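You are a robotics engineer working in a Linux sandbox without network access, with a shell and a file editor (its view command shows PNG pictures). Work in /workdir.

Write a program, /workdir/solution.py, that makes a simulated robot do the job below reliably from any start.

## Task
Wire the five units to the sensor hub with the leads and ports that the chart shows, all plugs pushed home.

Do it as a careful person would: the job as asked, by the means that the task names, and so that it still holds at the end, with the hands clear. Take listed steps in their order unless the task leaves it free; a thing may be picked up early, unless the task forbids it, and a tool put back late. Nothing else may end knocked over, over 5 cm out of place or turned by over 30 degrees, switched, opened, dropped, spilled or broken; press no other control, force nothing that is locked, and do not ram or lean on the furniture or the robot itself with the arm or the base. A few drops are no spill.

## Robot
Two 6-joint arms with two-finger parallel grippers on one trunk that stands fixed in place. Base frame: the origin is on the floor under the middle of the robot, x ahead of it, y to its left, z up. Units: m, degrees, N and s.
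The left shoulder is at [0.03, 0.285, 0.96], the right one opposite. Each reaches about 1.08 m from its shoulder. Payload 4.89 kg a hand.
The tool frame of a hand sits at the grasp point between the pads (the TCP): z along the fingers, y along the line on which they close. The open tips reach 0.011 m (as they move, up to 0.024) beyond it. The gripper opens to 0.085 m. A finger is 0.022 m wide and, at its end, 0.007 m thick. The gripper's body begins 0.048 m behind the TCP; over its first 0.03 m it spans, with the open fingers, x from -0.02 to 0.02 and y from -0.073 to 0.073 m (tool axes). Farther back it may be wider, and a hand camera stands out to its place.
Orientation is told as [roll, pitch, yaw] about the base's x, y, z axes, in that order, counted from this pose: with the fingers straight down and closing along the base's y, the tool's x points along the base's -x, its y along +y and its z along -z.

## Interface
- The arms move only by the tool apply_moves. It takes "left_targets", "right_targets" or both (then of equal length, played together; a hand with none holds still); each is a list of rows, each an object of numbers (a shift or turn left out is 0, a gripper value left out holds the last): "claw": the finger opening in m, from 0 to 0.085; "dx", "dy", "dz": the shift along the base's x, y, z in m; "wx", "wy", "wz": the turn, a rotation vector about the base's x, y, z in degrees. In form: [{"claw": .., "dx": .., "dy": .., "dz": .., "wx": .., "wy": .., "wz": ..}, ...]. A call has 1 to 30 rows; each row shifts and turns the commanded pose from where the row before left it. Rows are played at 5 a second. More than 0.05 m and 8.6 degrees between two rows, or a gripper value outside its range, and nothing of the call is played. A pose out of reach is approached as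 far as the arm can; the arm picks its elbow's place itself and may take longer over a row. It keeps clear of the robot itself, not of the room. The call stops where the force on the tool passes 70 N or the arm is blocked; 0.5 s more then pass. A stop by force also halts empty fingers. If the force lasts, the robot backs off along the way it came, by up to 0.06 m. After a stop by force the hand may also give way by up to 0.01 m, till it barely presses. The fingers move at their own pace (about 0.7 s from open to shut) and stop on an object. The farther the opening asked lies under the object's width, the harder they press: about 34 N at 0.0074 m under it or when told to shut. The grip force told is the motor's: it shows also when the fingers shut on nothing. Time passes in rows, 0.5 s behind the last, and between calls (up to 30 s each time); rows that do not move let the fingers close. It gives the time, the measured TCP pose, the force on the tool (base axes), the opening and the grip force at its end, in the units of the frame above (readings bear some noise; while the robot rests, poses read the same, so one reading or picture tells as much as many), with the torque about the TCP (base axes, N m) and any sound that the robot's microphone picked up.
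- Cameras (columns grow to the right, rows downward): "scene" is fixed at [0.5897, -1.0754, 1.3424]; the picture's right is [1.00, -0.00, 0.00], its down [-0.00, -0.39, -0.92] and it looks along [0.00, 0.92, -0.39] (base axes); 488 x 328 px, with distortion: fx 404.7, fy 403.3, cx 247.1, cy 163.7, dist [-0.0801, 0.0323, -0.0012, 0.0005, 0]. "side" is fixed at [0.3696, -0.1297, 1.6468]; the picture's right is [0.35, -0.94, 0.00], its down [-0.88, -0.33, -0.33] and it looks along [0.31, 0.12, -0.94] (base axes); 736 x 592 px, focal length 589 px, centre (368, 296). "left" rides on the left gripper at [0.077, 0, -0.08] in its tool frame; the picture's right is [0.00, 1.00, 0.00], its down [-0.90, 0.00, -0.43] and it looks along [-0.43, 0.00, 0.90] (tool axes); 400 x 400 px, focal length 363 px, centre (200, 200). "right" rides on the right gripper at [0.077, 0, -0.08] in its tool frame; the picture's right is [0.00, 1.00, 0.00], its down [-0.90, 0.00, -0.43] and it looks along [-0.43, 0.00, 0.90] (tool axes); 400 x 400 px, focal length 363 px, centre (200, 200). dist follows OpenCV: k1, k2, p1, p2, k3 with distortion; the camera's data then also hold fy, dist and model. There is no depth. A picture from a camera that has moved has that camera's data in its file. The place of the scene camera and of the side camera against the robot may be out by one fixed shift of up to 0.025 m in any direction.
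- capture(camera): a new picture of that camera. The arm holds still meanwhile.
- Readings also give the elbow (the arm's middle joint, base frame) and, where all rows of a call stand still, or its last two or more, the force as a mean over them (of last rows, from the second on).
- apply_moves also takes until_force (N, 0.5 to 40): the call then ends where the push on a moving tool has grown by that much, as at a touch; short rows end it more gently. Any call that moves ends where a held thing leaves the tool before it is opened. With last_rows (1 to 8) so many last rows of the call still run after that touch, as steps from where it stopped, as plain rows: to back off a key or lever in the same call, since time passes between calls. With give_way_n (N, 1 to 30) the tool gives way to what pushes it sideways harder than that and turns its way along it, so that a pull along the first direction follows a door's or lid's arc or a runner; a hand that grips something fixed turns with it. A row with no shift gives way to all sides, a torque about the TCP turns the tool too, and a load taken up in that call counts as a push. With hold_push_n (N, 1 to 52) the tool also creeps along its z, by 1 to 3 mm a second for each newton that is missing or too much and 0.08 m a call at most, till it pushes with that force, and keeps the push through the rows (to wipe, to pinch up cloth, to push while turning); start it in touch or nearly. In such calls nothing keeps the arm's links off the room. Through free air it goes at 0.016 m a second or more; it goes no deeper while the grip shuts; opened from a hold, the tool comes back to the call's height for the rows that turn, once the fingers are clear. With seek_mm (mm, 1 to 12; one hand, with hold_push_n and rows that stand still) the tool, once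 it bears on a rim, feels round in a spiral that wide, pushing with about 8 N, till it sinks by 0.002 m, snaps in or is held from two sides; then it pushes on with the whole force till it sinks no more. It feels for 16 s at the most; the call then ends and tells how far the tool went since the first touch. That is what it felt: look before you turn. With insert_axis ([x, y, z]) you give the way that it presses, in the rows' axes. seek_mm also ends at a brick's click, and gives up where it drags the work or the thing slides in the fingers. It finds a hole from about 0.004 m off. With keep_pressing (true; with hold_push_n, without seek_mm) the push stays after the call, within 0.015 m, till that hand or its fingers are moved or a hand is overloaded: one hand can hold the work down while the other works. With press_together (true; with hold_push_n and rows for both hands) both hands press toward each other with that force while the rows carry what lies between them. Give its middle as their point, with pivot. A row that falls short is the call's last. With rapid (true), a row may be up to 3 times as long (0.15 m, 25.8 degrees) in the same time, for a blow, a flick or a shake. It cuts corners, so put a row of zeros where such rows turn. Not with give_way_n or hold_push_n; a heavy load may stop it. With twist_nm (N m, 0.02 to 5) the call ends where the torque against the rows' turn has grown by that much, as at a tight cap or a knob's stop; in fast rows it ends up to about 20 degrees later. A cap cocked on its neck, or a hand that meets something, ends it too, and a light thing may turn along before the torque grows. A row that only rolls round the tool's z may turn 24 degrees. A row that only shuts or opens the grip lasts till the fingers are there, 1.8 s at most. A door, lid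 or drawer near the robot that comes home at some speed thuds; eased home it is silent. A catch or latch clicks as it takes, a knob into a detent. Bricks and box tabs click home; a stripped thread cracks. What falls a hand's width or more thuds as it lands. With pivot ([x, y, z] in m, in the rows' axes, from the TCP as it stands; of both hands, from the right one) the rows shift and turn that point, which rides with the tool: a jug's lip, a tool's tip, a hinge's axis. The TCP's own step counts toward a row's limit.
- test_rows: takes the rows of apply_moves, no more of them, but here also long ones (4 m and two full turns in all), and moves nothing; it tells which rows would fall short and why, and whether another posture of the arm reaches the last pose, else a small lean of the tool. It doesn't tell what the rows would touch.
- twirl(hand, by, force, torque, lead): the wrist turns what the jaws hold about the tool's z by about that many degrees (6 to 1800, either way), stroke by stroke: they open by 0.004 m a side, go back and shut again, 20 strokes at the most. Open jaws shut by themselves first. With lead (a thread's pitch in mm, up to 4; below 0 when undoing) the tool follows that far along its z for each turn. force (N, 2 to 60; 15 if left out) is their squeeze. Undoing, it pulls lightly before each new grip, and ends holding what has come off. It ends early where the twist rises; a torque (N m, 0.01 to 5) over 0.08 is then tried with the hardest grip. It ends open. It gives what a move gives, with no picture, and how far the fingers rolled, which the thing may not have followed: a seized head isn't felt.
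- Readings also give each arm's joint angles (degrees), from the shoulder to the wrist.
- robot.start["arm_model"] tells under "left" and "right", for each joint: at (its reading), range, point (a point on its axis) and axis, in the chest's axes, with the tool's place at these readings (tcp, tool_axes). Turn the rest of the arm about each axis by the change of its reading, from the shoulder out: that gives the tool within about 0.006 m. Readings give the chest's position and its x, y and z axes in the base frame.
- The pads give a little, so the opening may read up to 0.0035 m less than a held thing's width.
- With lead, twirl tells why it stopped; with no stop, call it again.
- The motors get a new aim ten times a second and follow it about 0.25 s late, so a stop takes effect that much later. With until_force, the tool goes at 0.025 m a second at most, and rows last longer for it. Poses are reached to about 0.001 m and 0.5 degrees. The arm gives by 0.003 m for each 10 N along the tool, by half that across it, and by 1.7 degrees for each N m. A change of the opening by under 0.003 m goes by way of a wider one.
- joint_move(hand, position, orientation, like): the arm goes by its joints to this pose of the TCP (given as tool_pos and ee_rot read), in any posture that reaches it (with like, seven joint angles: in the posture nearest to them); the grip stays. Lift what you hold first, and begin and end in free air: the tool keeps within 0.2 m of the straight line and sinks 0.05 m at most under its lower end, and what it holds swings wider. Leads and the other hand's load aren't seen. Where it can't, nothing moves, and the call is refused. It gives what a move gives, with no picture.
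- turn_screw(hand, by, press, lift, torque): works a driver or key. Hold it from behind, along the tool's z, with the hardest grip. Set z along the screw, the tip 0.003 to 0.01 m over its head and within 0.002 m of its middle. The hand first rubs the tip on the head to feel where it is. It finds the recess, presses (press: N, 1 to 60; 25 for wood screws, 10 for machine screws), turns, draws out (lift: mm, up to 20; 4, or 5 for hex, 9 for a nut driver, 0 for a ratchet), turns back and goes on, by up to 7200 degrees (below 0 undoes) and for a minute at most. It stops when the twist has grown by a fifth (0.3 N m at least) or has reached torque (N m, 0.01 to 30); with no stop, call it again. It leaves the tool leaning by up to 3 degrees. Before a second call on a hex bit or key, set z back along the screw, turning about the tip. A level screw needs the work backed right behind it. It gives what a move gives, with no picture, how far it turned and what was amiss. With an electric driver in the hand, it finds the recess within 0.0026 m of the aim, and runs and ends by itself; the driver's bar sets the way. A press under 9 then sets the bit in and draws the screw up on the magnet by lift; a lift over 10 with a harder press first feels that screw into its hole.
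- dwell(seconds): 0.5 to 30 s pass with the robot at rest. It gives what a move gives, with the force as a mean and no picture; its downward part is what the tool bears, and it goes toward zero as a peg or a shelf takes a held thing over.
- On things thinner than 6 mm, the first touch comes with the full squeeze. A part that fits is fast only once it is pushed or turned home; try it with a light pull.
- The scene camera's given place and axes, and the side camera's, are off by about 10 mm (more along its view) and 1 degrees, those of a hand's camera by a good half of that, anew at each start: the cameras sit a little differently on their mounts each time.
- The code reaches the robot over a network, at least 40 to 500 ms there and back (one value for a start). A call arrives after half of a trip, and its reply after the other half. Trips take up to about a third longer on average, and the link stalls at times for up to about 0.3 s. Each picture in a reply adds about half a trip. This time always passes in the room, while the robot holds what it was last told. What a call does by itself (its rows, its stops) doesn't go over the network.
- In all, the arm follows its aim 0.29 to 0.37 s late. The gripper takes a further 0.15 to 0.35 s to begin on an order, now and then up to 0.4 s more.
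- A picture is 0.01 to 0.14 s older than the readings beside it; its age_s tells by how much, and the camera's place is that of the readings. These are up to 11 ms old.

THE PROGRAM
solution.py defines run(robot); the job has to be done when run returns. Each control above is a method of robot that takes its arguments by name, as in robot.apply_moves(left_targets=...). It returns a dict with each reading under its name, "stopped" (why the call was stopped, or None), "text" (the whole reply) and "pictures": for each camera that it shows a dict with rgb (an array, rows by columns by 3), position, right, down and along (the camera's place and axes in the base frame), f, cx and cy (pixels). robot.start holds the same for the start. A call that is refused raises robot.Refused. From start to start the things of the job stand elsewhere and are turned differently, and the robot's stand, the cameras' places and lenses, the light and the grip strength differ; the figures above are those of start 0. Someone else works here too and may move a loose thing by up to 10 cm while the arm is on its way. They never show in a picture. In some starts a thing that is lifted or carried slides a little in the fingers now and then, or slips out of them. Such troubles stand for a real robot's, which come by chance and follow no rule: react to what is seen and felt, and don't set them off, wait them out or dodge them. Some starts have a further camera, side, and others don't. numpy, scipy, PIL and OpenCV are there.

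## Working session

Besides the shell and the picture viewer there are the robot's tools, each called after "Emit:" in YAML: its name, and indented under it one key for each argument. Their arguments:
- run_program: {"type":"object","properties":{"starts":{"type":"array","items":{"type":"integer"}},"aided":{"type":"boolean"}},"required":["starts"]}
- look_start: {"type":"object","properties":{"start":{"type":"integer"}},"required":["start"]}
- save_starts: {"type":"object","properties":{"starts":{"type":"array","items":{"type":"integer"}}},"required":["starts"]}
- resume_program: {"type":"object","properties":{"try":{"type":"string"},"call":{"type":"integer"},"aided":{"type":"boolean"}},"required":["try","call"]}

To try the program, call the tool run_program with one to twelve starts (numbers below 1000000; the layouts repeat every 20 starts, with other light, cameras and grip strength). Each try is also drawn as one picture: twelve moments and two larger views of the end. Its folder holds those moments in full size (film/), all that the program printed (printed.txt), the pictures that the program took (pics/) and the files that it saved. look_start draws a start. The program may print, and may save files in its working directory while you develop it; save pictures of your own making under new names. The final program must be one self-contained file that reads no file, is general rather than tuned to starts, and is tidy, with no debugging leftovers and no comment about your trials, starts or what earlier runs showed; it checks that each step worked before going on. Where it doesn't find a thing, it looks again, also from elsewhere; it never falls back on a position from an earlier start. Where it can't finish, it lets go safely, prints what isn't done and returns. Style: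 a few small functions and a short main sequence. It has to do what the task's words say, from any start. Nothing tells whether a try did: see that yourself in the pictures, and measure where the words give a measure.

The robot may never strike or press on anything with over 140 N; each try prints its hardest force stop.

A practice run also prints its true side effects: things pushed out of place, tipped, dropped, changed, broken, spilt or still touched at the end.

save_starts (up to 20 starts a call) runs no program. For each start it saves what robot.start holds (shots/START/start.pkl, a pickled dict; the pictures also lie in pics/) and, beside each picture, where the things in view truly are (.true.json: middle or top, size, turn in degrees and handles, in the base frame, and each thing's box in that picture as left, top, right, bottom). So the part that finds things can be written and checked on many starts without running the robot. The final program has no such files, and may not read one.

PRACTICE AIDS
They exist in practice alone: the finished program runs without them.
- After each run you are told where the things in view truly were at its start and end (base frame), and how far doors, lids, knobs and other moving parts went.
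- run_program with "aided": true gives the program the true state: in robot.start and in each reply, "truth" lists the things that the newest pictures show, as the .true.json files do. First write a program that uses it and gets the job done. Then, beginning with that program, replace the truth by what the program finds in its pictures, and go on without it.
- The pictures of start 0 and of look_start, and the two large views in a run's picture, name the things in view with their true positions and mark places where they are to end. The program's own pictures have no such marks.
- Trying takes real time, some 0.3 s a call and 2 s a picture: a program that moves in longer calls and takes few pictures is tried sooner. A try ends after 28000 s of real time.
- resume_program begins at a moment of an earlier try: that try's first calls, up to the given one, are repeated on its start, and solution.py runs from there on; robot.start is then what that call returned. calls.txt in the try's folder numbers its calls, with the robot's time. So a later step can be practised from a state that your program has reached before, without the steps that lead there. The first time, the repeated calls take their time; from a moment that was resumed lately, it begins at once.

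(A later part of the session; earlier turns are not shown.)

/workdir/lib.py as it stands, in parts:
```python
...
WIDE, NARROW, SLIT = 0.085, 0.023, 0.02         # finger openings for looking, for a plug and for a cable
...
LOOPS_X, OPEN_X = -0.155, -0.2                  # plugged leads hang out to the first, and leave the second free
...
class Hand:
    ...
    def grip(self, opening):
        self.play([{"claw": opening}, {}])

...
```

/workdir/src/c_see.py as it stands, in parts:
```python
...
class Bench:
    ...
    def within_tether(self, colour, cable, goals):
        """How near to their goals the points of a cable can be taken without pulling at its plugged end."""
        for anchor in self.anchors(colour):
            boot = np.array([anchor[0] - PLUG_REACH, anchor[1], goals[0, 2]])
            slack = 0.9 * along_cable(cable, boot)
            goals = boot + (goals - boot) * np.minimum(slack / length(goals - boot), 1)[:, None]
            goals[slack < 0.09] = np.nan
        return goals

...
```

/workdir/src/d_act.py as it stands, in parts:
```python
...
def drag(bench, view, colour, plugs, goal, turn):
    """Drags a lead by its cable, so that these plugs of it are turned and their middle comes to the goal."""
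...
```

```bash
cd /workdir && cat src/d_act.py; cat src/z_dev.py; cat build.sh
```

```text
# ---------------------------------------------------------------- handling leads and plugs

GRIPPER = np.array([(x, side * y, z) for side in (-1, 1) for x, y, z in [
    (-0.011, 0.02, 0), (0.011, 0.02, 0), (-0.022, 0.073, -0.07), (0.022, 0.073, -0.07),
    (-0.04, 0.06, -0.12), (0.11, 0.045, -0.1)]])        # outer corners, from between the fingertips


def clears_row(tips, attitude):
    return (tips + GRIPPER @ tool_axes(attitude).T)[:, 0].max() < -0.003


def tool_place(tips, attitude):
    """Where the TCP is when the point between the fingertips is at this place."""
    return tips - FINGERTIP * tool_axes(attitude)[:, 2]


def hover(bench, colour, spot, tool, attitude, opening):
    """Brings the hand over the tool place, and tells whether the thing to be gripped is still at its spot."""
    hand = bench.hand
    above = np.array([*tool[:2], max(hand.position[2], tool[2] + 0.05)])
    arrived = hand.move(above, tool + 0.05 * UP, attitude=attitude, claw=opening)
    return arrived and still_there(bench.picture(), colour, spot)


def let_go(hand):
    """Opens the fingers just enough, and takes them straight up."""
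    hand.grip(max(NARROW, min(hand.opening, WIDE)))
    hand.move(hand.position + 0.07 * UP, step=0.02)


def facing(plugs):
    return heading((rotation(plugs[:, 3]) @ AHEAD).sum(0))


def open_place(bench, view, colour, plugs):
    """Where else loose plugs had best lie, moved as one: the place of their middle and the turn about it."""
    middle = plugs[:, :3].mean(0)
    goals = grid(OPEN_X + np.arange(-0.03, 0.05, 0.01), middle[1] + np.arange(-0.2, 0.2, 0.01), [middle[2]],
                 np.arange(-120, 121, 10)).reshape(-1, 4)
    missing = bench.missing(colour)
    turns = goals[:, 3] - wrap(facing(plugs), untwisted_yaw(bench, colour))
    places = goals[:, None, :3] + (plugs[:, :3] - middle) @ rotation(turns).transpose(0, 2, 1)
    travel, nose = middle - goals[:, :3], rotation(goals[:, 3]) @ AHEAD
    costs = [np.maximum(0.06 - bench.others(view, colour).query(places)[0], 0).max(1) / 0.012,
             np.maximum(0.05 - bench.margin(np.hstack([places, places - 0.05 * nose[:, None]])), 0).max(1) / 0.003,
             np.abs(places[..., 0] - OPEN_X).max(1) / 0.025, length(travel) / 0.08,
             np.maximum(0.04 - length(travel), 0) / 0.008]
    if len(missing) == 2:       # the plugs trail behind the hand, and one of them should end before its port
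        costs += [length(travel - length(travel)[:, None] * nose) / 0.02, goals[:, 3] / 50,
                  np.minimum(np.abs(places[..., 1].max(1) - bench.ports[missing[0], 1]),
                             np.abs(places[..., 1].min(1) - bench.ports[missing[1], 1]) + 0.03) / 0.06]
    else:                       # the cable has to reach, curling toward the empty port
        span = goals[:, :3] - bench.anchors(colour)[0]
        costs += [np.maximum(length(span) - 0.225, 0) / 0.005,
                  (goals[:, 3] - wrap(heading(span), 1.5 * untwisted_yaw(bench, colour)) / 2) / 25]
    best = np.argmin(np.square(costs).sum(0))
    return goals[best, :3], np.clip(turns[best], -90, 90)


def untwisted_yaw(bench, colour):
    """The middle of the yaws from which a loose plug is turned to the row without looping its cable."""
    left, right = bench.wiring[colour]
    return 120 * ((right in bench.filled) - (left in bench.filled))


def take_cable(bench, colour, grip, yaw):
    """Pinches the cable where it lies, and tells whether it is between the fingers."""
    hand, attitude = bench.hand, (yaw, 0, 0)
    down = tool_place(grip[:3] * [1, 1, 0], attitude)
    if not hover(bench, colour, grip, down, attitude, SLIT):
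        return False
    hand.move(down + 0.006 * UP, step=0.005, until_force=4)
    if not hand.reply["stopped"]:
        hand.move(down - 0.002 * UP, step=0.0015, until_force=3)
    if hand.position[2] - down[2] > 0.002:
        return False
    hand.move(hand.position + 0.0005 * UP)
    hand.grip(0.0)
    return 0.001 < hand.opening < 0.007


def pull_cable(hand, end, turn):
    """Pulls the pinched cable to a place, then opens and turns half way back, so that it is not left hooked."""
    yaw = hand.attitude[0]
    hand.move(hand.position + 0.012 * UP, step=0.006)
    hand.move(np.array([*end[:2], hand.position[2]]), attitude=(yaw + turn, 0, 0), step=0.01, until_force=3.5)
    hand.grip(2 * SLIT)
    hand.move(hand.position + 0.005 * UP, attitude=((yaw + hand.attitude[0]) / 2, 0, 0))


def best_pinch(bench, view, colour, points, costs):
    """The point of least cost at which the fingers can take the cable, or None."""
    usable = np.isfinite(costs) & bench.can_pinch(view, colour, points)
    return points[usable][np.argmin(costs[usable])] if usable.any() else None


def drag(bench, view, colour, plugs, goal, turn):
    """Drags a lead by its cable, so that these plugs of it are turned and their middle comes to the goal."""
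    hand, cable = bench.hand, bench.cable(view, colour)
    if len(cable) == 0:
        return
    goals = goal + (cable[:, :3] - plugs[:, :3].mean(0)) @ spin(turn).T
    ends = bench.within_tether(colour, cable, goals)
    reach = length(cable[:, None, :3] - plugs[:, :3]).min(1)
    costs = (along_cable(cable, plugs[0]) if len(plugs) == 1 else -reach) + length(goals - ends)
    costs += sum(0.04 * (length(cable[:, :3] - old) < 0.02) for old in bench.pinched[colour])
    costs[reach < 0.04] = np.inf
    rough = best_pinch(bench, view, colour, cable, costs)
    if rough is None:
        return
    bench.pinched[colour].append(rough[:3])
    yaw = wrap(2 * rough[3], 2 * hand.middle_yaw(rough) - turn) / 2
    close = bench.look_down(rough, yaw)
    points, tree = bench.cable(close, colour), cKDTree(cable[:, :3])
    offsets, allowed = length(points[:, :3] - rough[:3]), np.isfinite(costs[tree.query(points[:, :3])[1]])
    grip = best_pinch(bench, close, colour, points, np.where(allowed & (offsets < 0.04), offsets, np.inf))
    if grip is not None:
        if take_cable(bench, colour, grip, wrap(2 * grip[3], 2 * yaw) / 2):
            pull_cable(hand, ends[tree.query(grip[:3])[1]], turn)
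            bench.last_seen[colour] = goal
        let_go(hand)


def haul_in(bench, view, colour, plugs):
    """For a plug that is not seen lying on the mat: drags the last of its cable that is seen toward the middle."""
    cable = bench.cable(view, colour)
    if len(cable):
        start = [*bench.anchors(colour), *plugs, bench.last_seen[colour]][0]
        end = cable[np.argmax(along_cable(cable, start)), :3]
        goal = end + 0.11 * spin(heading(OPEN_X * AHEAD - end)) @ AHEAD
        drag(bench, view, colour, end[None], np.maximum(goal, [OPEN_X, -1, 0]), 0)


class Hold:
    """How a plug sits between the fingers: its middle in the tool frame, and the tool's tilt at which it is level."""

    def __init__(self, hand, pose):
        self.hand = hand
        self.update(pose)

    def update(self, pose):
        self.offset = (pose[:3] - self.hand.position) @ tool_axes(self.hand.attitude)
        self.level_tilt = self.hand.attitude[1] - pose[4]

    def pose(self):
        yaw, tilt, _ = attitude = self.hand.attitude
        return np.r_[self.hand.position + tool_axes(attitude) @ self.offset, yaw, tilt - self.level_tilt]

    def carry(self, *places, yaw=0.0, **options):
        """Takes the plug's middle through these places. Tells whether it got there and is still held."""
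        attitude = (yaw, np.clip(self.level_tilt, TILT - 6, TILT + 15), 0)
        self.hand.move(*(np.array(places) - tool_axes(attitude) @ self.offset), attitude=attitude, **options)
        return not self.hand.reply["stopped"] and holds_plug(self.hand)

    def recheck(self):
        """Looks how the plug sits by now. Tells whether it can be pushed home like that."""
        expected = self.pose()
        seen, contrast = gripped_plug(self.hand.picture(), expected)
        if abs(seen[4] - expected[4]) < 6:
            seen[4] = expected[4]
        self.update(seen)
        ahead, _, above = (seen[:3] - self.hand.position - FINGERTIP * tool_axes(self.hand.attitude)[:, 2]) @ rotation(*seen[3:])
        return contrast > 0.45 and abs(self.level_tilt - TILT - 4) < 15 and -0.001 < ahead < 0.012 and -0.003 < above < 0.014


def holds_plug(hand):
    return abs(hand.opening - PLUG_WIDTH) < 0.002


def take_plug(bench, colour, pose, ahead):
    """Grips a plug from above. Gives the hold, or None if the plug was not there or the way was blocked.

    Fingers that come down ahead of it slide back onto it, over cables that lie flat, and push other things aside.
    """
    hand, attitude = bench.hand, (pose[3], TILT, 0)
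    down = tool_place(pose[:3] + spin(pose[3]) @ [-0.004, 0, 0.0003 if ahead else -0.0027], attitude)
    way = [down + ahead * spin(pose[3]) @ AHEAD, down] if ahead else [down]
    if hover(bench, colour, pose, way[0], attitude, NARROW):
        if all(hand.move(place, attitude=attitude, step=0.005, until_force=5) for place in way):
            hand.grip(PLUG_WIDTH - 0.0075)
            if holds_plug(hand):
                hold = Hold(hand, pose)
                hold.offset[1] = 0
                return hold
    let_go(hand)
    return None


def push_home(hold, home):
    """Pushes the held plug into its port, feeling for the hole if need be. Tells whether it went all the way."""
    hand = hold.hand
    hand.sounds = hand.sounds.replace("snap", "")
    hand.move(hand.position + (home[0] + 0.008 - hold.pose()[0]) * AHEAD, step=0.004, until_force=17)
    if "snap" not in hand.sounds and holds_plug(hand):
        hand.play([{}] * 5, hold_push_n=17, seek_mm=4, insert_axis=(spin(hand.yaw) @ AHEAD).tolist())
        hand.move(hand.position - 0.0001 * length(hand.force) * AHEAD)
    return "snap" in hand.sounds and home[0] - hold.pose()[0] < 0.004


def insert(bench, hold, port):
    """Takes the held plug to a port and pushes it home. Tells whether that worked."""
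    home = bench.home(port)
    before = home[:3] - (PIN_LENGTH + 0.005) * AHEAD
    if not hold.carry(np.array([-0.055, home[1], CARRY_HEIGHT]), step=0.02):
        return False
    for _ in range(3):
        if not (hold.carry(before - 0.008 * AHEAD, step=0.01) and hold.recheck() and hold.carry(before, step=0.004)):
            return False
        if push_home(hold, home):
            return True
    return False


def within_grasp(bench, colour, rough):
    """From a close look, the exact pose of a loose plug and the fingers' run-up to it; None if it can't be taken."""
    yaw = wrap(rough[3], untwisted_yaw(bench, colour))
    if not bench.hand.can_turn_to(rough, yaw):
        yaw = wrap(yaw, bench.hand.middle_yaw(rough))
    if bench.hand.can_turn_to(rough, yaw) and clears_row(rough[:3], (yaw, TILT, 0)):
        view = bench.look_down(rough, yaw)
        pose, quality = lying_plug(view, colour, rough, [yaw])
        ahead = run_up(view, colour, pose)
        if quality > 0.5 and ahead is not None and clears_row(pose[:3] + ahead * spin(yaw) @ AHEAD, (yaw, TILT, 0)):
            return pose, ahead
    return None


def connect(bench, colour, pose, ahead, port):
    """Picks a loose plug up and plugs it into a port, or else lays it down. Tells whether it was picked up."""
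    hold = take_plug(bench, colour, pose, ahead)
    if hold:
        if hold.carry(np.array([*pose[:2], CARRY_HEIGHT]), yaw=pose[3], step=0.02) and insert(bench, hold, port):
            bench.filled.add(port)
        elif holds_plug(bench.hand):
            rest = np.array([min(pose[0], LOOPS_X - 0.02), pose[1], pose[2] + 0.002])
            hold.carry(hold.pose()[:3] - 0.02 * AHEAD, yaw=hold.pose()[3], step=0.01)
            hold.carry(rest + 0.05 * UP, yaw=pose[3], step=0.02)
            hold.carry(rest, yaw=pose[3], step=0.005, until_force=4)
        let_go(bench.hand)
    return bool(hold)


def pairings(bench, colour, plugs):
    """Which loose plug goes to which empty port without crossing the cable, the least disturbing choice first."""
    ports = bench.missing(colour)
    if len(plugs) < 2:
        return [(plug, ports[-int((bench.last_seen[colour] - plug[:3]) @ spin(plug[3]) @ LEFT > 0)]) for plug in plugs]
    behind = plugs[:, :3] - 0.07 * rotation(plugs[:, 3]) @ AHEAD
    plugs = plugs[np.argsort(-behind @ spin(facing(plugs)) @ LEFT)]
    spans = [length(bench.ports[ports[k]] - plugs[1 - k, :3]) for k in (0, 1)]
    return list(zip(plugs, ports))[::1 if spans[0] < spans[1] + 0.04 else -1]


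def connect_one(bench, colour, plugs, may_push):
    """Connects one of the loose plugs, one that lies free if there is any. Tells whether one was picked up."""
    crowded = []
    for plug, port in pairings(bench, colour, plugs):
        grasp = within_grasp(bench, colour, plug)
        if grasp and grasp[1] == 0:
            return connect(bench, colour, *grasp, port)
        if grasp and may_push:
            crowded.append((*grasp, port))
    return bool(crowded) and connect(bench, colour, *min(crowded, key=lambda choice: choice[1]))


def wire_lead(bench, colour, may_wait):
    """Plugs both ends of a lead in, dragging it into the open as needed. It may wait while another lies on it."""
    drags, stuck = 0, False
    for _ in range(8):
        view, plugs = bench.search(colour)
        missing, covered = bench.missing(colour), np.isfinite(bench.overlap(view, colour)[1])
        if "pop" in bench.hand.sounds or stuck and (drags >= 2 or covered and may_wait):
            return
        near_row = len(plugs) < 2 or plugs[:, 0].max() > LOOPS_X
        if stuck or len(missing) == 2 and near_row and drags < 2 and not covered:
            if len(plugs) < len(missing):
                haul_in(bench, view, colour, plugs)
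            else:
                drag(bench, view, colour, plugs, *open_place(bench, view, colour, plugs))
            drags, stuck = drags + 1, False
        else:
            stuck = not connect_one(bench, colour, plugs, may_push=not (covered and may_wait))
        if not bench.missing(colour):
            return


def seating(view, home):
    """How far a plug stands out from its home in a port, and the contrast of that fit."""
    pose, contrast = fit_plug(view, view.tint * np.float32([3, 3, 1]), home - [0.004, 0, 0, 0, 0],
                              (0.006, 0.0009, 0, 0, 0), (0.0006, 0.0009, 1, 1, 1))
    return home[0] - pose[0], contrast


def inspect_ports(bench):
    """Looks at every port that should be filled, and notes which of them are."""
    bench.hand.sounds, views = "", {}
    for colour, ports in bench.wiring.items():
        for port in ports:
            station = round(bench.ports[port, 1] / 0.12)
            if station not in views:
                views[station] = bench.picture(np.array([-0.14, 0.12 * station, 0.27]), (0, 5, 0))
    for colour, ports in bench.wiring.items():
        for port in set(ports) & bench.filled:
            view, home = views[round(bench.ports[port, 1] / 0.12)], bench.home(port)
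            gap, contrast = seating(view, home)
            if gap > 0.003 or contrast < 0.4:
                bench.filled.discard(port)


def next_lead(bench, turns):
    """The lead to work on after those that have had their turns.

    Half-wired leads come first, then those near the front edge, then those that lie on or under another, the upper
    one first, and then the rest from left to right. A lead that gives trouble makes way for the others.
    """
    colours = [colour for colour in bench.unfinished() if [colour] != turns[-1:]] or bench.unfinished()
    if len(colours) == 1:
        return colours[0]
    views = [bench.picture(*bench.vantage(y)) for y in MAT_HALVES]

    def rank(colour):
        bench.locate(views, colour)
        touches, free_end = bench.overlap(max(views, key=lambda view: len(bench.spots(view, view.mask(colour)))), colour)
        return (turns.count(colour) // 2, not bench.anchors(colour), bench.last_seen[colour][0] > OPEN_X - 0.005,
                not touches, -free_end, bench.wiring[colour])

    return min(colours, key=rank)


def wire_all(bench):
    """Works on lead after lead, and looks at the ports whenever all seem filled or a plug was heard to come out."""
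    turns = []
    while bench.unfinished() and len(turns) < 24:
        colour = next_lead(bench, turns)
        wire_lead(bench, colour, may_wait=colour not in turns)
        turns.append(colour)
        if not bench.unfinished() or "pop" in bench.hand.sounds:
            inspect_ports(bench)


def run(robot):
    hand = Hand(robot)
    try:
        park_left_arm(robot)
        bench = Bench(hand)
        wire_all(bench)
        hand.move(np.array([OPEN_X, 0, 0.35]))
        if bench.unfinished():
            print("Not done: these leads are not plugged in at both ends:", ", ".join(bench.unfinished()))
    except (Failed, robot.Refused) as reason:
        let_go(hand)
        print("Not done: the wiring is unfinished, since", reason)


# ==== development logging only
import pickle as _pk, traceback as _tb, time as _time
np.set_printoptions(precision=4, suppress=True, linewidth=200, floatmode='maxprec')
_f = open('log.txt', 'w'); _S = dict(n=0, depth=0, hand=None, views=[], bench=None)
def _log(*a): print('  ' * _S['depth'] + ' '.join(str(x) for x in a), file=_f, flush=True)
def _fmt(x):
    if isinstance(x, View): return f"V{getattr(x, 'n', '')}"
    if isinstance(x, (Bench, Hand, Hold)) or callable(x): return type(x).__name__[0]
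    if isinstance(x, np.ndarray): return str(np.round(x.astype(float), 4).tolist()) if x.size < 16 else f'arr{x.shape}'
    if isinstance(x, (float, np.floating)): return f'{x:.4g}'
    if isinstance(x, (list, tuple)): return '(' + ' '.join(_fmt(y) for y in x) + ')'
    return str(x)
def _wrap(owner, name, enter=True, args=True):
    f = owner[name] if isinstance(owner, dict) else getattr(owner, name)
    def g(*a, **k):
        A = ' '.join(_fmt(x) for x in a) if args else ''
        if enter: _log(f"[{_S['hand'].reply['t']:.0f}s c{_S['n']}] {name}", A); _S['depth'] += 1
        try: r = f(*a, **k)
        finally: _S['depth'] -= enter
        _log('=' if enter else f'{name} {A} =', _fmt(r)); return r
    if isinstance(owner, dict): owner[name] = g
    else: setattr(owner, name, g)
_G = globals()
for _n in 'wire_lead connect drag haul_in pull_cable take_cable take_plug insert push_home inspect_ports'.split(): _wrap(_G, _n)
for _n in 'open_place still_there seating gripped_plug next_lead run_up within_grasp'.split(): _wrap(_G, _n, False)
for _n in 'read_chart match_row'.split(): _wrap(_G, _n, False, False)
_wrap(Bench, 'search', False); _wrap(Bench, 'overlap', False); _wrap(Hold, 'recheck', False)
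_lp = lying_plug
def lying_plug(*a):
    r = _lp(*a); _log('lying', _fmt(a[0]), _fmt(r)); return r
_pic = Hand.picture
def _picture(self):
    v = _pic(self); v.n = _S['n']
    _S['views'].append(dict(n=v.n, position=v.position, axes=v.axes, focal=v.focal, centre=v.centre, tool=self.position, att=self.attitude, frame=(self.origin, self.yaw), t=self.reply['t']))
    return v
Hand.picture = _picture
_mv = Hand.move
def _move(self, *p, **k):
    ok = _mv(self, *p, **k); r = self.reply
    if self.position[2] < 0.13 and self.yaw or not ok:
        _log(f"mv c{_S['n']} to", _fmt(p[-1]), 'err', np.round((self.position - p[-1]) * 1000, 1), 'att', np.round(self.attitude, 1), 'F', np.round(self.force, 1), 'op', self.opening, r.get('heard', ''), (r['stopped'] or '')[:90])
    return ok
Hand.move = _move
_gr = Hand.grip
def _grip(self, o):
    _gr(self, o); r = self.reply; _log(f"grip c{_S['n']}", round(o, 4), '->', self.opening, r['right_gripper_force'], 'F', np.round(self.force, 1), r.get('heard', ''), (r['stopped'] or '')[:90])
Hand.grip = _grip
_hi = Hand.__init__
def _hinit(self, robot): _hi(self, robot); _S['hand'] = self
Hand.__init__ = _hinit
_bi = Bench.__init__
def _binit(self, hand):
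    _S['bench'] = self; _bi(self, hand)
    _log('frame', hand.origin, hand.yaw, 'mount', hand.mount_error, 'ports', self.ports.T * 1000, 'mat', self.mat_tint, self.corners.ravel(), self.last_seen)
Bench.__init__ = _binit
class _Robot:
    def __init__(s, r): s.r = r; s.start = r.start; s.Refused = r.Refused
    def __getattr__(s, name):
        def g(**k):
            _S['n'] += 1; r = getattr(s.r, name)(**k)
            if 'seek_mm' in k: _log('seek', r.get('heard', ''), r['stopped'], r['text'][-200:].replace('\n', ' '))
            elif r.get('heard') and name != 'capture' and r['heard'] != 'snap': _log('HEARD', r['heard'], f"c{_S['n']}")
            return r
        return g
_run = run
def run(robot):
    try: _run(_Robot(robot))
    except Exception: _log(_tb.format_exc()); print('CRASH', _tb.format_exc()[-300:])
    b = _S['bench']; _log('END', _S['hand'].reply['t'], _S['n'], b and b.filled)
    _pk.dump(dict(views=_S['views'], bench=b and {k: v for k, v in vars(b).items() if k != 'hand'}, mount=_S['hand'].mount_error, origin=_S['hand'].origin, yaw=_S['hand'].yaw), open('log.pkl', 'wb'))
#!/bin/sh
# usage: build.sh [dev]
cd /workdir; cat src/a_core.py src/b_hand.py src/c_see.py src/d_act.py > lib.py
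if [ "$1" = dev ]; then cat lib.py src/z_dev.py > solution.py; else cp lib.py solution.py; fi
```

```bash
cd /workdir && cat t9.py && ls && ls runs 2>/dev/null | tail -20
```

```text
import show,lib,numpy as np,sys,cv2
from lib import *
ims=[];L=[]
for a in sys.argv[1:]:
    spec,c,filled=a.split('/'); (d,n),=show.parse([spec]); v=show.view(d,n); b=show.bench(d); b.filled=set(map(int,filled)); b.pinched={k:[] for k in COLOURS}
    P=show.index(d)[1]; h=Hand.__new__(Hand); h.origin,h.yaw=P['origin'],P['yaw']; b.hand=h; b.look_down=lambda *a:v; got={}
    lib.take_cable=lambda b,c,g,y: got.update(grip=g) or True; lib.pull_cable=lambda h,e,t: got.update(end=e,turn=t); lib.let_go=lambda h:None
    plugs=b.loose_plugs(v,c); b.locate([v],c)
    if len(plugs)<len(b.missing(c)): haul_in(b,v,c,plugs)
    else: drag(b,v,c,plugs,*open_place(b,v,c,plugs))
    im=cv2.resize(v.rgb,(800,800),interpolation=cv2.INTER_CUBIC); px=lambda p:tuple(int(x) for x in v.project(p[:3])*2)
    if got: cv2.arrowedLine(im,px(got['grip']),px(got['end']),(0,255,255),2); cv2.circle(im,px(b.last_seen[c]),6,(255,0,255),2)
    ims.append(cv2.getRectSubPix(im,(600,600),(400.,330.))); L.append(f'{d} {n} {c} {len(plugs)} turn {got.get("turn",0):.0f}')
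show.sheet(ims,L,cols=4,size=340)
ba.py
base1.py
build.sh
coarse.py
exp1.py
lib.py
m1.py
m2.py
m3.py
m4.py
m5.py
m6.py
m7.py
mont.py
pics
plug.py
resume.py
runs
shots
show.py
solution.py
src
src_008
start0
summ.py
t1.py
t10.py
t11.py
t12.py
t13.py
t14.py
t15.py
t16.py
t17.py
t18.py
t19.py
t2.py
t20.py
t3.py
t4.py
t5.py
t6.py
t7.py
t8.py
t9.py
tools.py
v
007_start32
007_start33
007_start37
007_start38
008_start41
008_start42
008_start43
008_start47
008_start48
008_start50
008_start51
008_start52
008_start53
008_start54
008_start55
008_start58
010_start53
011_start53
012_start55
013_start41
```

```bash
cd /workdir && python3 t9.py 007_38:335/green/0 013_41:88/red/ && grep -n "green" runs/007_start38/log.txt | head -40; python3 summ.py 007_start38; python3 summ.py 013_start41
```

```text
4:read_chart  = {'yellow': [np.int64(2), np.int64(7)], 'green': [np.int64(0), np.int64(3)], 'blue': [np.int64(4), np.int64(8)], 'red': [np.int64(1), np.int64(5)], 'white': [np.int64(6), np.int64(9)]}
7: [  40.3422   39.9138   39.9929   40.1268   39.9157   39.9731   39.9915   40.014    40.0179   39.9566]] mat [-0.0406 -0.1039  5.0818] [-0.308 -0.364  0.     0.288] {'red': array([0., 0., 0.]), 'yellow': array([0., 0., 0.]), 'green': array([0., 0., 0.]), 'blue': array([0., 0., 0.]), 'white': array([0., 0., 0.])}
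9:lies_under B V37 green = False
10:lies_under B V39 green = False
15:next_lead B (yellow green blue red white) = green
16:[82s c39] wire_lead B green True
19:  search B green = (V41 ([-0.161, 0.0515, 0.007, -7.0, 0.0] [-0.1745, 0.1295, 0.007, 7.0, 0.0]))
20:  in_the_open B V41 green ([-0.161, 0.0515, 0.007, -7.0, 0.0] [-0.1745, 0.1295, 0.007, 7.0, 0.0]) 0.035 = False
21:  [86s c41] pull_out B V41 green ([-0.161, 0.0515, 0.007, -7.0, 0.0] [-0.1745, 0.1295, 0.007, 7.0, 0.0])
22:    open_place B V41 green [[-0.161, 0.0515, 0.007, -7.0, 0.0], [-0.1745, 0.1295, 0.007, 7.0, 0.0]] = ([-0.2, 0.1505, 0.007] -50)
23:    [89s c43] take_cable B green [-0.2918, 0.0503, 0.003, 175.3154] -4.685
25:      still_there V45 green [-0.2918, 0.0503, 0.003, 175.3154] -4.685 = True
38:  search B green = (V55 ([-0.2282, 0.1164, 0.007, 307.0, 0.0] [-0.18, 0.15, 0.007, 314.0, 0.0]))
39:  in_the_open B V55 green ([-0.2282, 0.1164, 0.007, 307.0, 0.0] [-0.18, 0.15, 0.007, 314.0, 0.0]) 0 = True
40:  [120s c55] connect B green [-0.18, 0.15, 0.007, 314.0, 0.0] 0
42:    clutter (V57 green [-0.1804, 0.1497, 0.007, -46.0, 0.0] -46) 70
44:  [125s c57] connect B green [-0.2282, 0.1164, 0.007, 307.0, 0.0] 3
46:    clutter (V59 green [-0.2286, 0.1161, 0.007, -53.0, 0.0] -53) 140
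50:  search B green = (V61 ([-0.2283, 0.1161, 0.007, 307.0, 0.0] [-0.1797, 0.1496, 0.007, 314.0, 0.0]))
51:  lies_under B V61 green = True
350:lies_under B V259 green = True
352:next_lead B (green red) = green
353:[577s c261] wire_lead B green False
357:  search B green = (V263 ([-0.1627, 0.1628, 0.007, 41.6667, 0.0]))
358:  in_the_open B V263 green ([-0.1627, 0.1628, 0.007, 41.6667, 0.0]) 0.035 = False
359:  [591s c269] pull_out B V263 green ([-0.1627, 0.1628, 0.007, 41.6667, 0.0])
360:    open_place B V263 green [[-0.1627, 0.1628, 0.007, 41.6667, 0.0]] = ([-0.2, 0.2028, 0.007] -81.67)
361:    [594s c271] take_cable B green [-0.2918, 0.0773, 0.003, -149.9878] 30.01
363:      still_there V273 green [-0.2918, 0.0773, 0.003, -149.9878] 30.01 = True
377:  search B green = (V285 ([-0.199, 0.2083, 0.007, 316.3333, 0.0]))
378:  in_the_open B V285 green ([-0.199, 0.2083, 0.007, 316.3333, 0.0]) 0 = True
379:  [639s c289] connect B green [-0.199, 0.2083, 0.007, 316.3333, 0.0] 0
381:    clutter (V291 green [-0.1975, 0.2069, 0.007, -43.6667, 0.0] -43.67) 173
386:  search B green = (V293 ([-0.2001, 0.2093, 0.007, 316.3333, 0.0]))
387:  [658s c299] pull_out B V293 green ([-0.2001, 0.2093, 0.007, 316.3333, 0.0])
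388:    open_place B V293 green [[-0.2001, 0.2093, 0.007, 316.3333, 0.0]] = ([-0.23, 0.2393, 0.007] 13.67)
389:    [662s c301] take_cable B green [-0.2552, 0.2701, 0.003, 130.2188] -49.78
391:      still_there V303 green [-0.2552, 0.2701, 0.003, 130.2188] -49.78 = True
405:  search B green = (V315 ([-0.2344, 0.2403, 0.007, 323.0, 0.0]))
406:  [699s c319] connect B green [-0.2344, 0.2403, 0.007, 323.0, 0.0] 0
007_start38 | GREEN: P@41 t C0@55 clut70 F1 C3@57 clut140 F1 | YELLOW: P@67 t C2@81 h s1 C7@97 h | BLUE: P@117 t C4@131 h s1 C8@147 h | WHITE: P@167 t C9@181 h s1 C6@197 h | RED: P@213 t C1@227 h s1 C5@243 clut49 F1 s1 | INSPECT@247 ok | GREEN: s1 P@269 t s1 C0@289 clut173 F1 s1 P@299 t s1 C0@319 h s0 FAREND P@341 t s0 FAREND | RED: s1 C5@363 h | INSPECT@377 ok | GREEN: s0 FAREND P@395 t s0 FAREND P@415 t s0 FAREND P@435 t s0 FAREND | INSPECT@455 ok | GREEN: s0 FAREND P@473 t s0 FAREND P@493 t HEARD pop c503 | INSPECT@505 -0.4/0.87 -0.4/0.88 10.6/0.27 ok | GREEN: s1 P@523 t s1 C0@543 h s0 FAREND P@565 t s1 C3@579 h | INSPECT@593 ok END 1266.5 n=10
013_start41 | RED: s1 C1@8 h | GREEN: s1 C3@24 h | INSPECT@36 1.8/0.16 0.4/0.21 1.6/0.15 -0.4/0.83 0.8/0.19 1.2/0.16 -0.4/0.88 1.4/0.16 1.8/0.17 1.6/0.15 | RED: s1 crowded C5@54+25 HEARD pop c60 BADHOLD F2 s1 | INSPECT@70 -0.4/0.83 -1.4/0.47 | GREEN: s1 NOGRASP s1 P@88 t s1 NOGRASP s1 P@106 t F2 s1 NOGRASP s1 | YELLOW: C7@128 h s1 C2@144 h | BLUE: P@162 t C8@180 h s1 C4@196 h | WHITE: P@214 t C9@232 h s1 C6@248 h | RED: s1 NOGRASP s1 P@268 t s1 NOGRASP s1 P@288 t s1 NOGRASP s1 | GREEN: s1 NOGRASP s1 P@310 t s1 C0@328 h | RED: s1 C5@344 h | INSPECT@356 ok 0.2/0.21 ok | RED: s1 C1@370 h | INSPECT@382 ok END 1307.1 n=10
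```

```bash
cd /workdir && python3 t9.py 007_38:335/green/0 007_38:385/green/0 007_38:409/green/0 007_38:465/green/0 && echo ok
```

```text
ok
```

View /workdir/v/a.png

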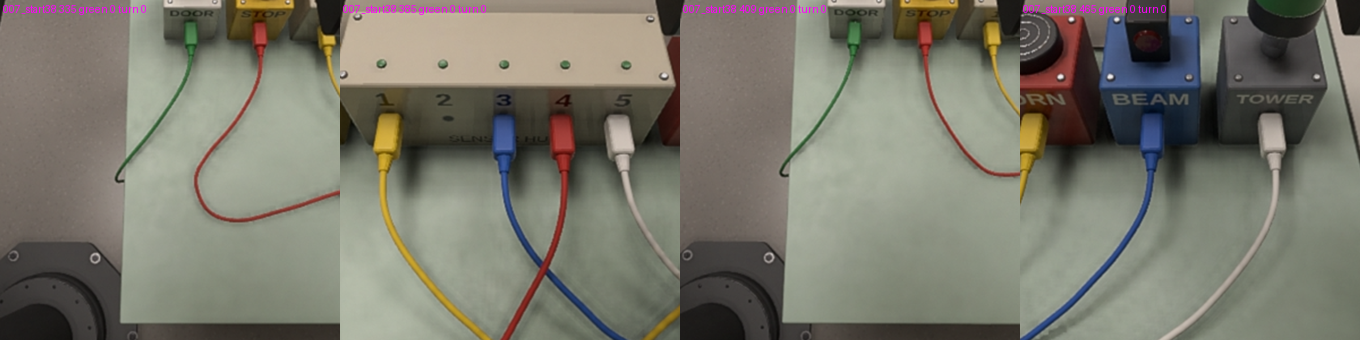

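```bash
cd /workdir && python3 - <<'E'
import re
p='src/d_act.py'; s=open(p).read()
s=s.replace('def drag(bench, view, colour, plugs, goal, turn):','def drag(bench, view, colour, plugs, goal, turn, keep_off=0.04):')
s=s.replace('costs[reach < 0.04] = np.inf','costs[reach < keep_off] = np.inf')
s=s.replace('np.maximum(goal, [OPEN_X, -1, 0]), 0)','np.maximum(goal, [OPEN_X, -1, 0]), 0, keep_off=0)')
s=s.replace('hand.grip(max(NARROW, min(hand.opening, WIDE)))','hand.grip(float(np.clip(hand.opening, NARROW, WIDE)))')
open(p,'w').write(s)
p='src/c_see.py'; s=open(p).read()
s=s.replace('goals[slack < 0.09] = np.nan','goals[slack < 0.08] = np.nan')
open(p,'w').write(s)
E
./build.sh dev && python3 t9.py 007_38:335/green/0 007_38:409/green/0 && echo ok
```

```text
ok
```

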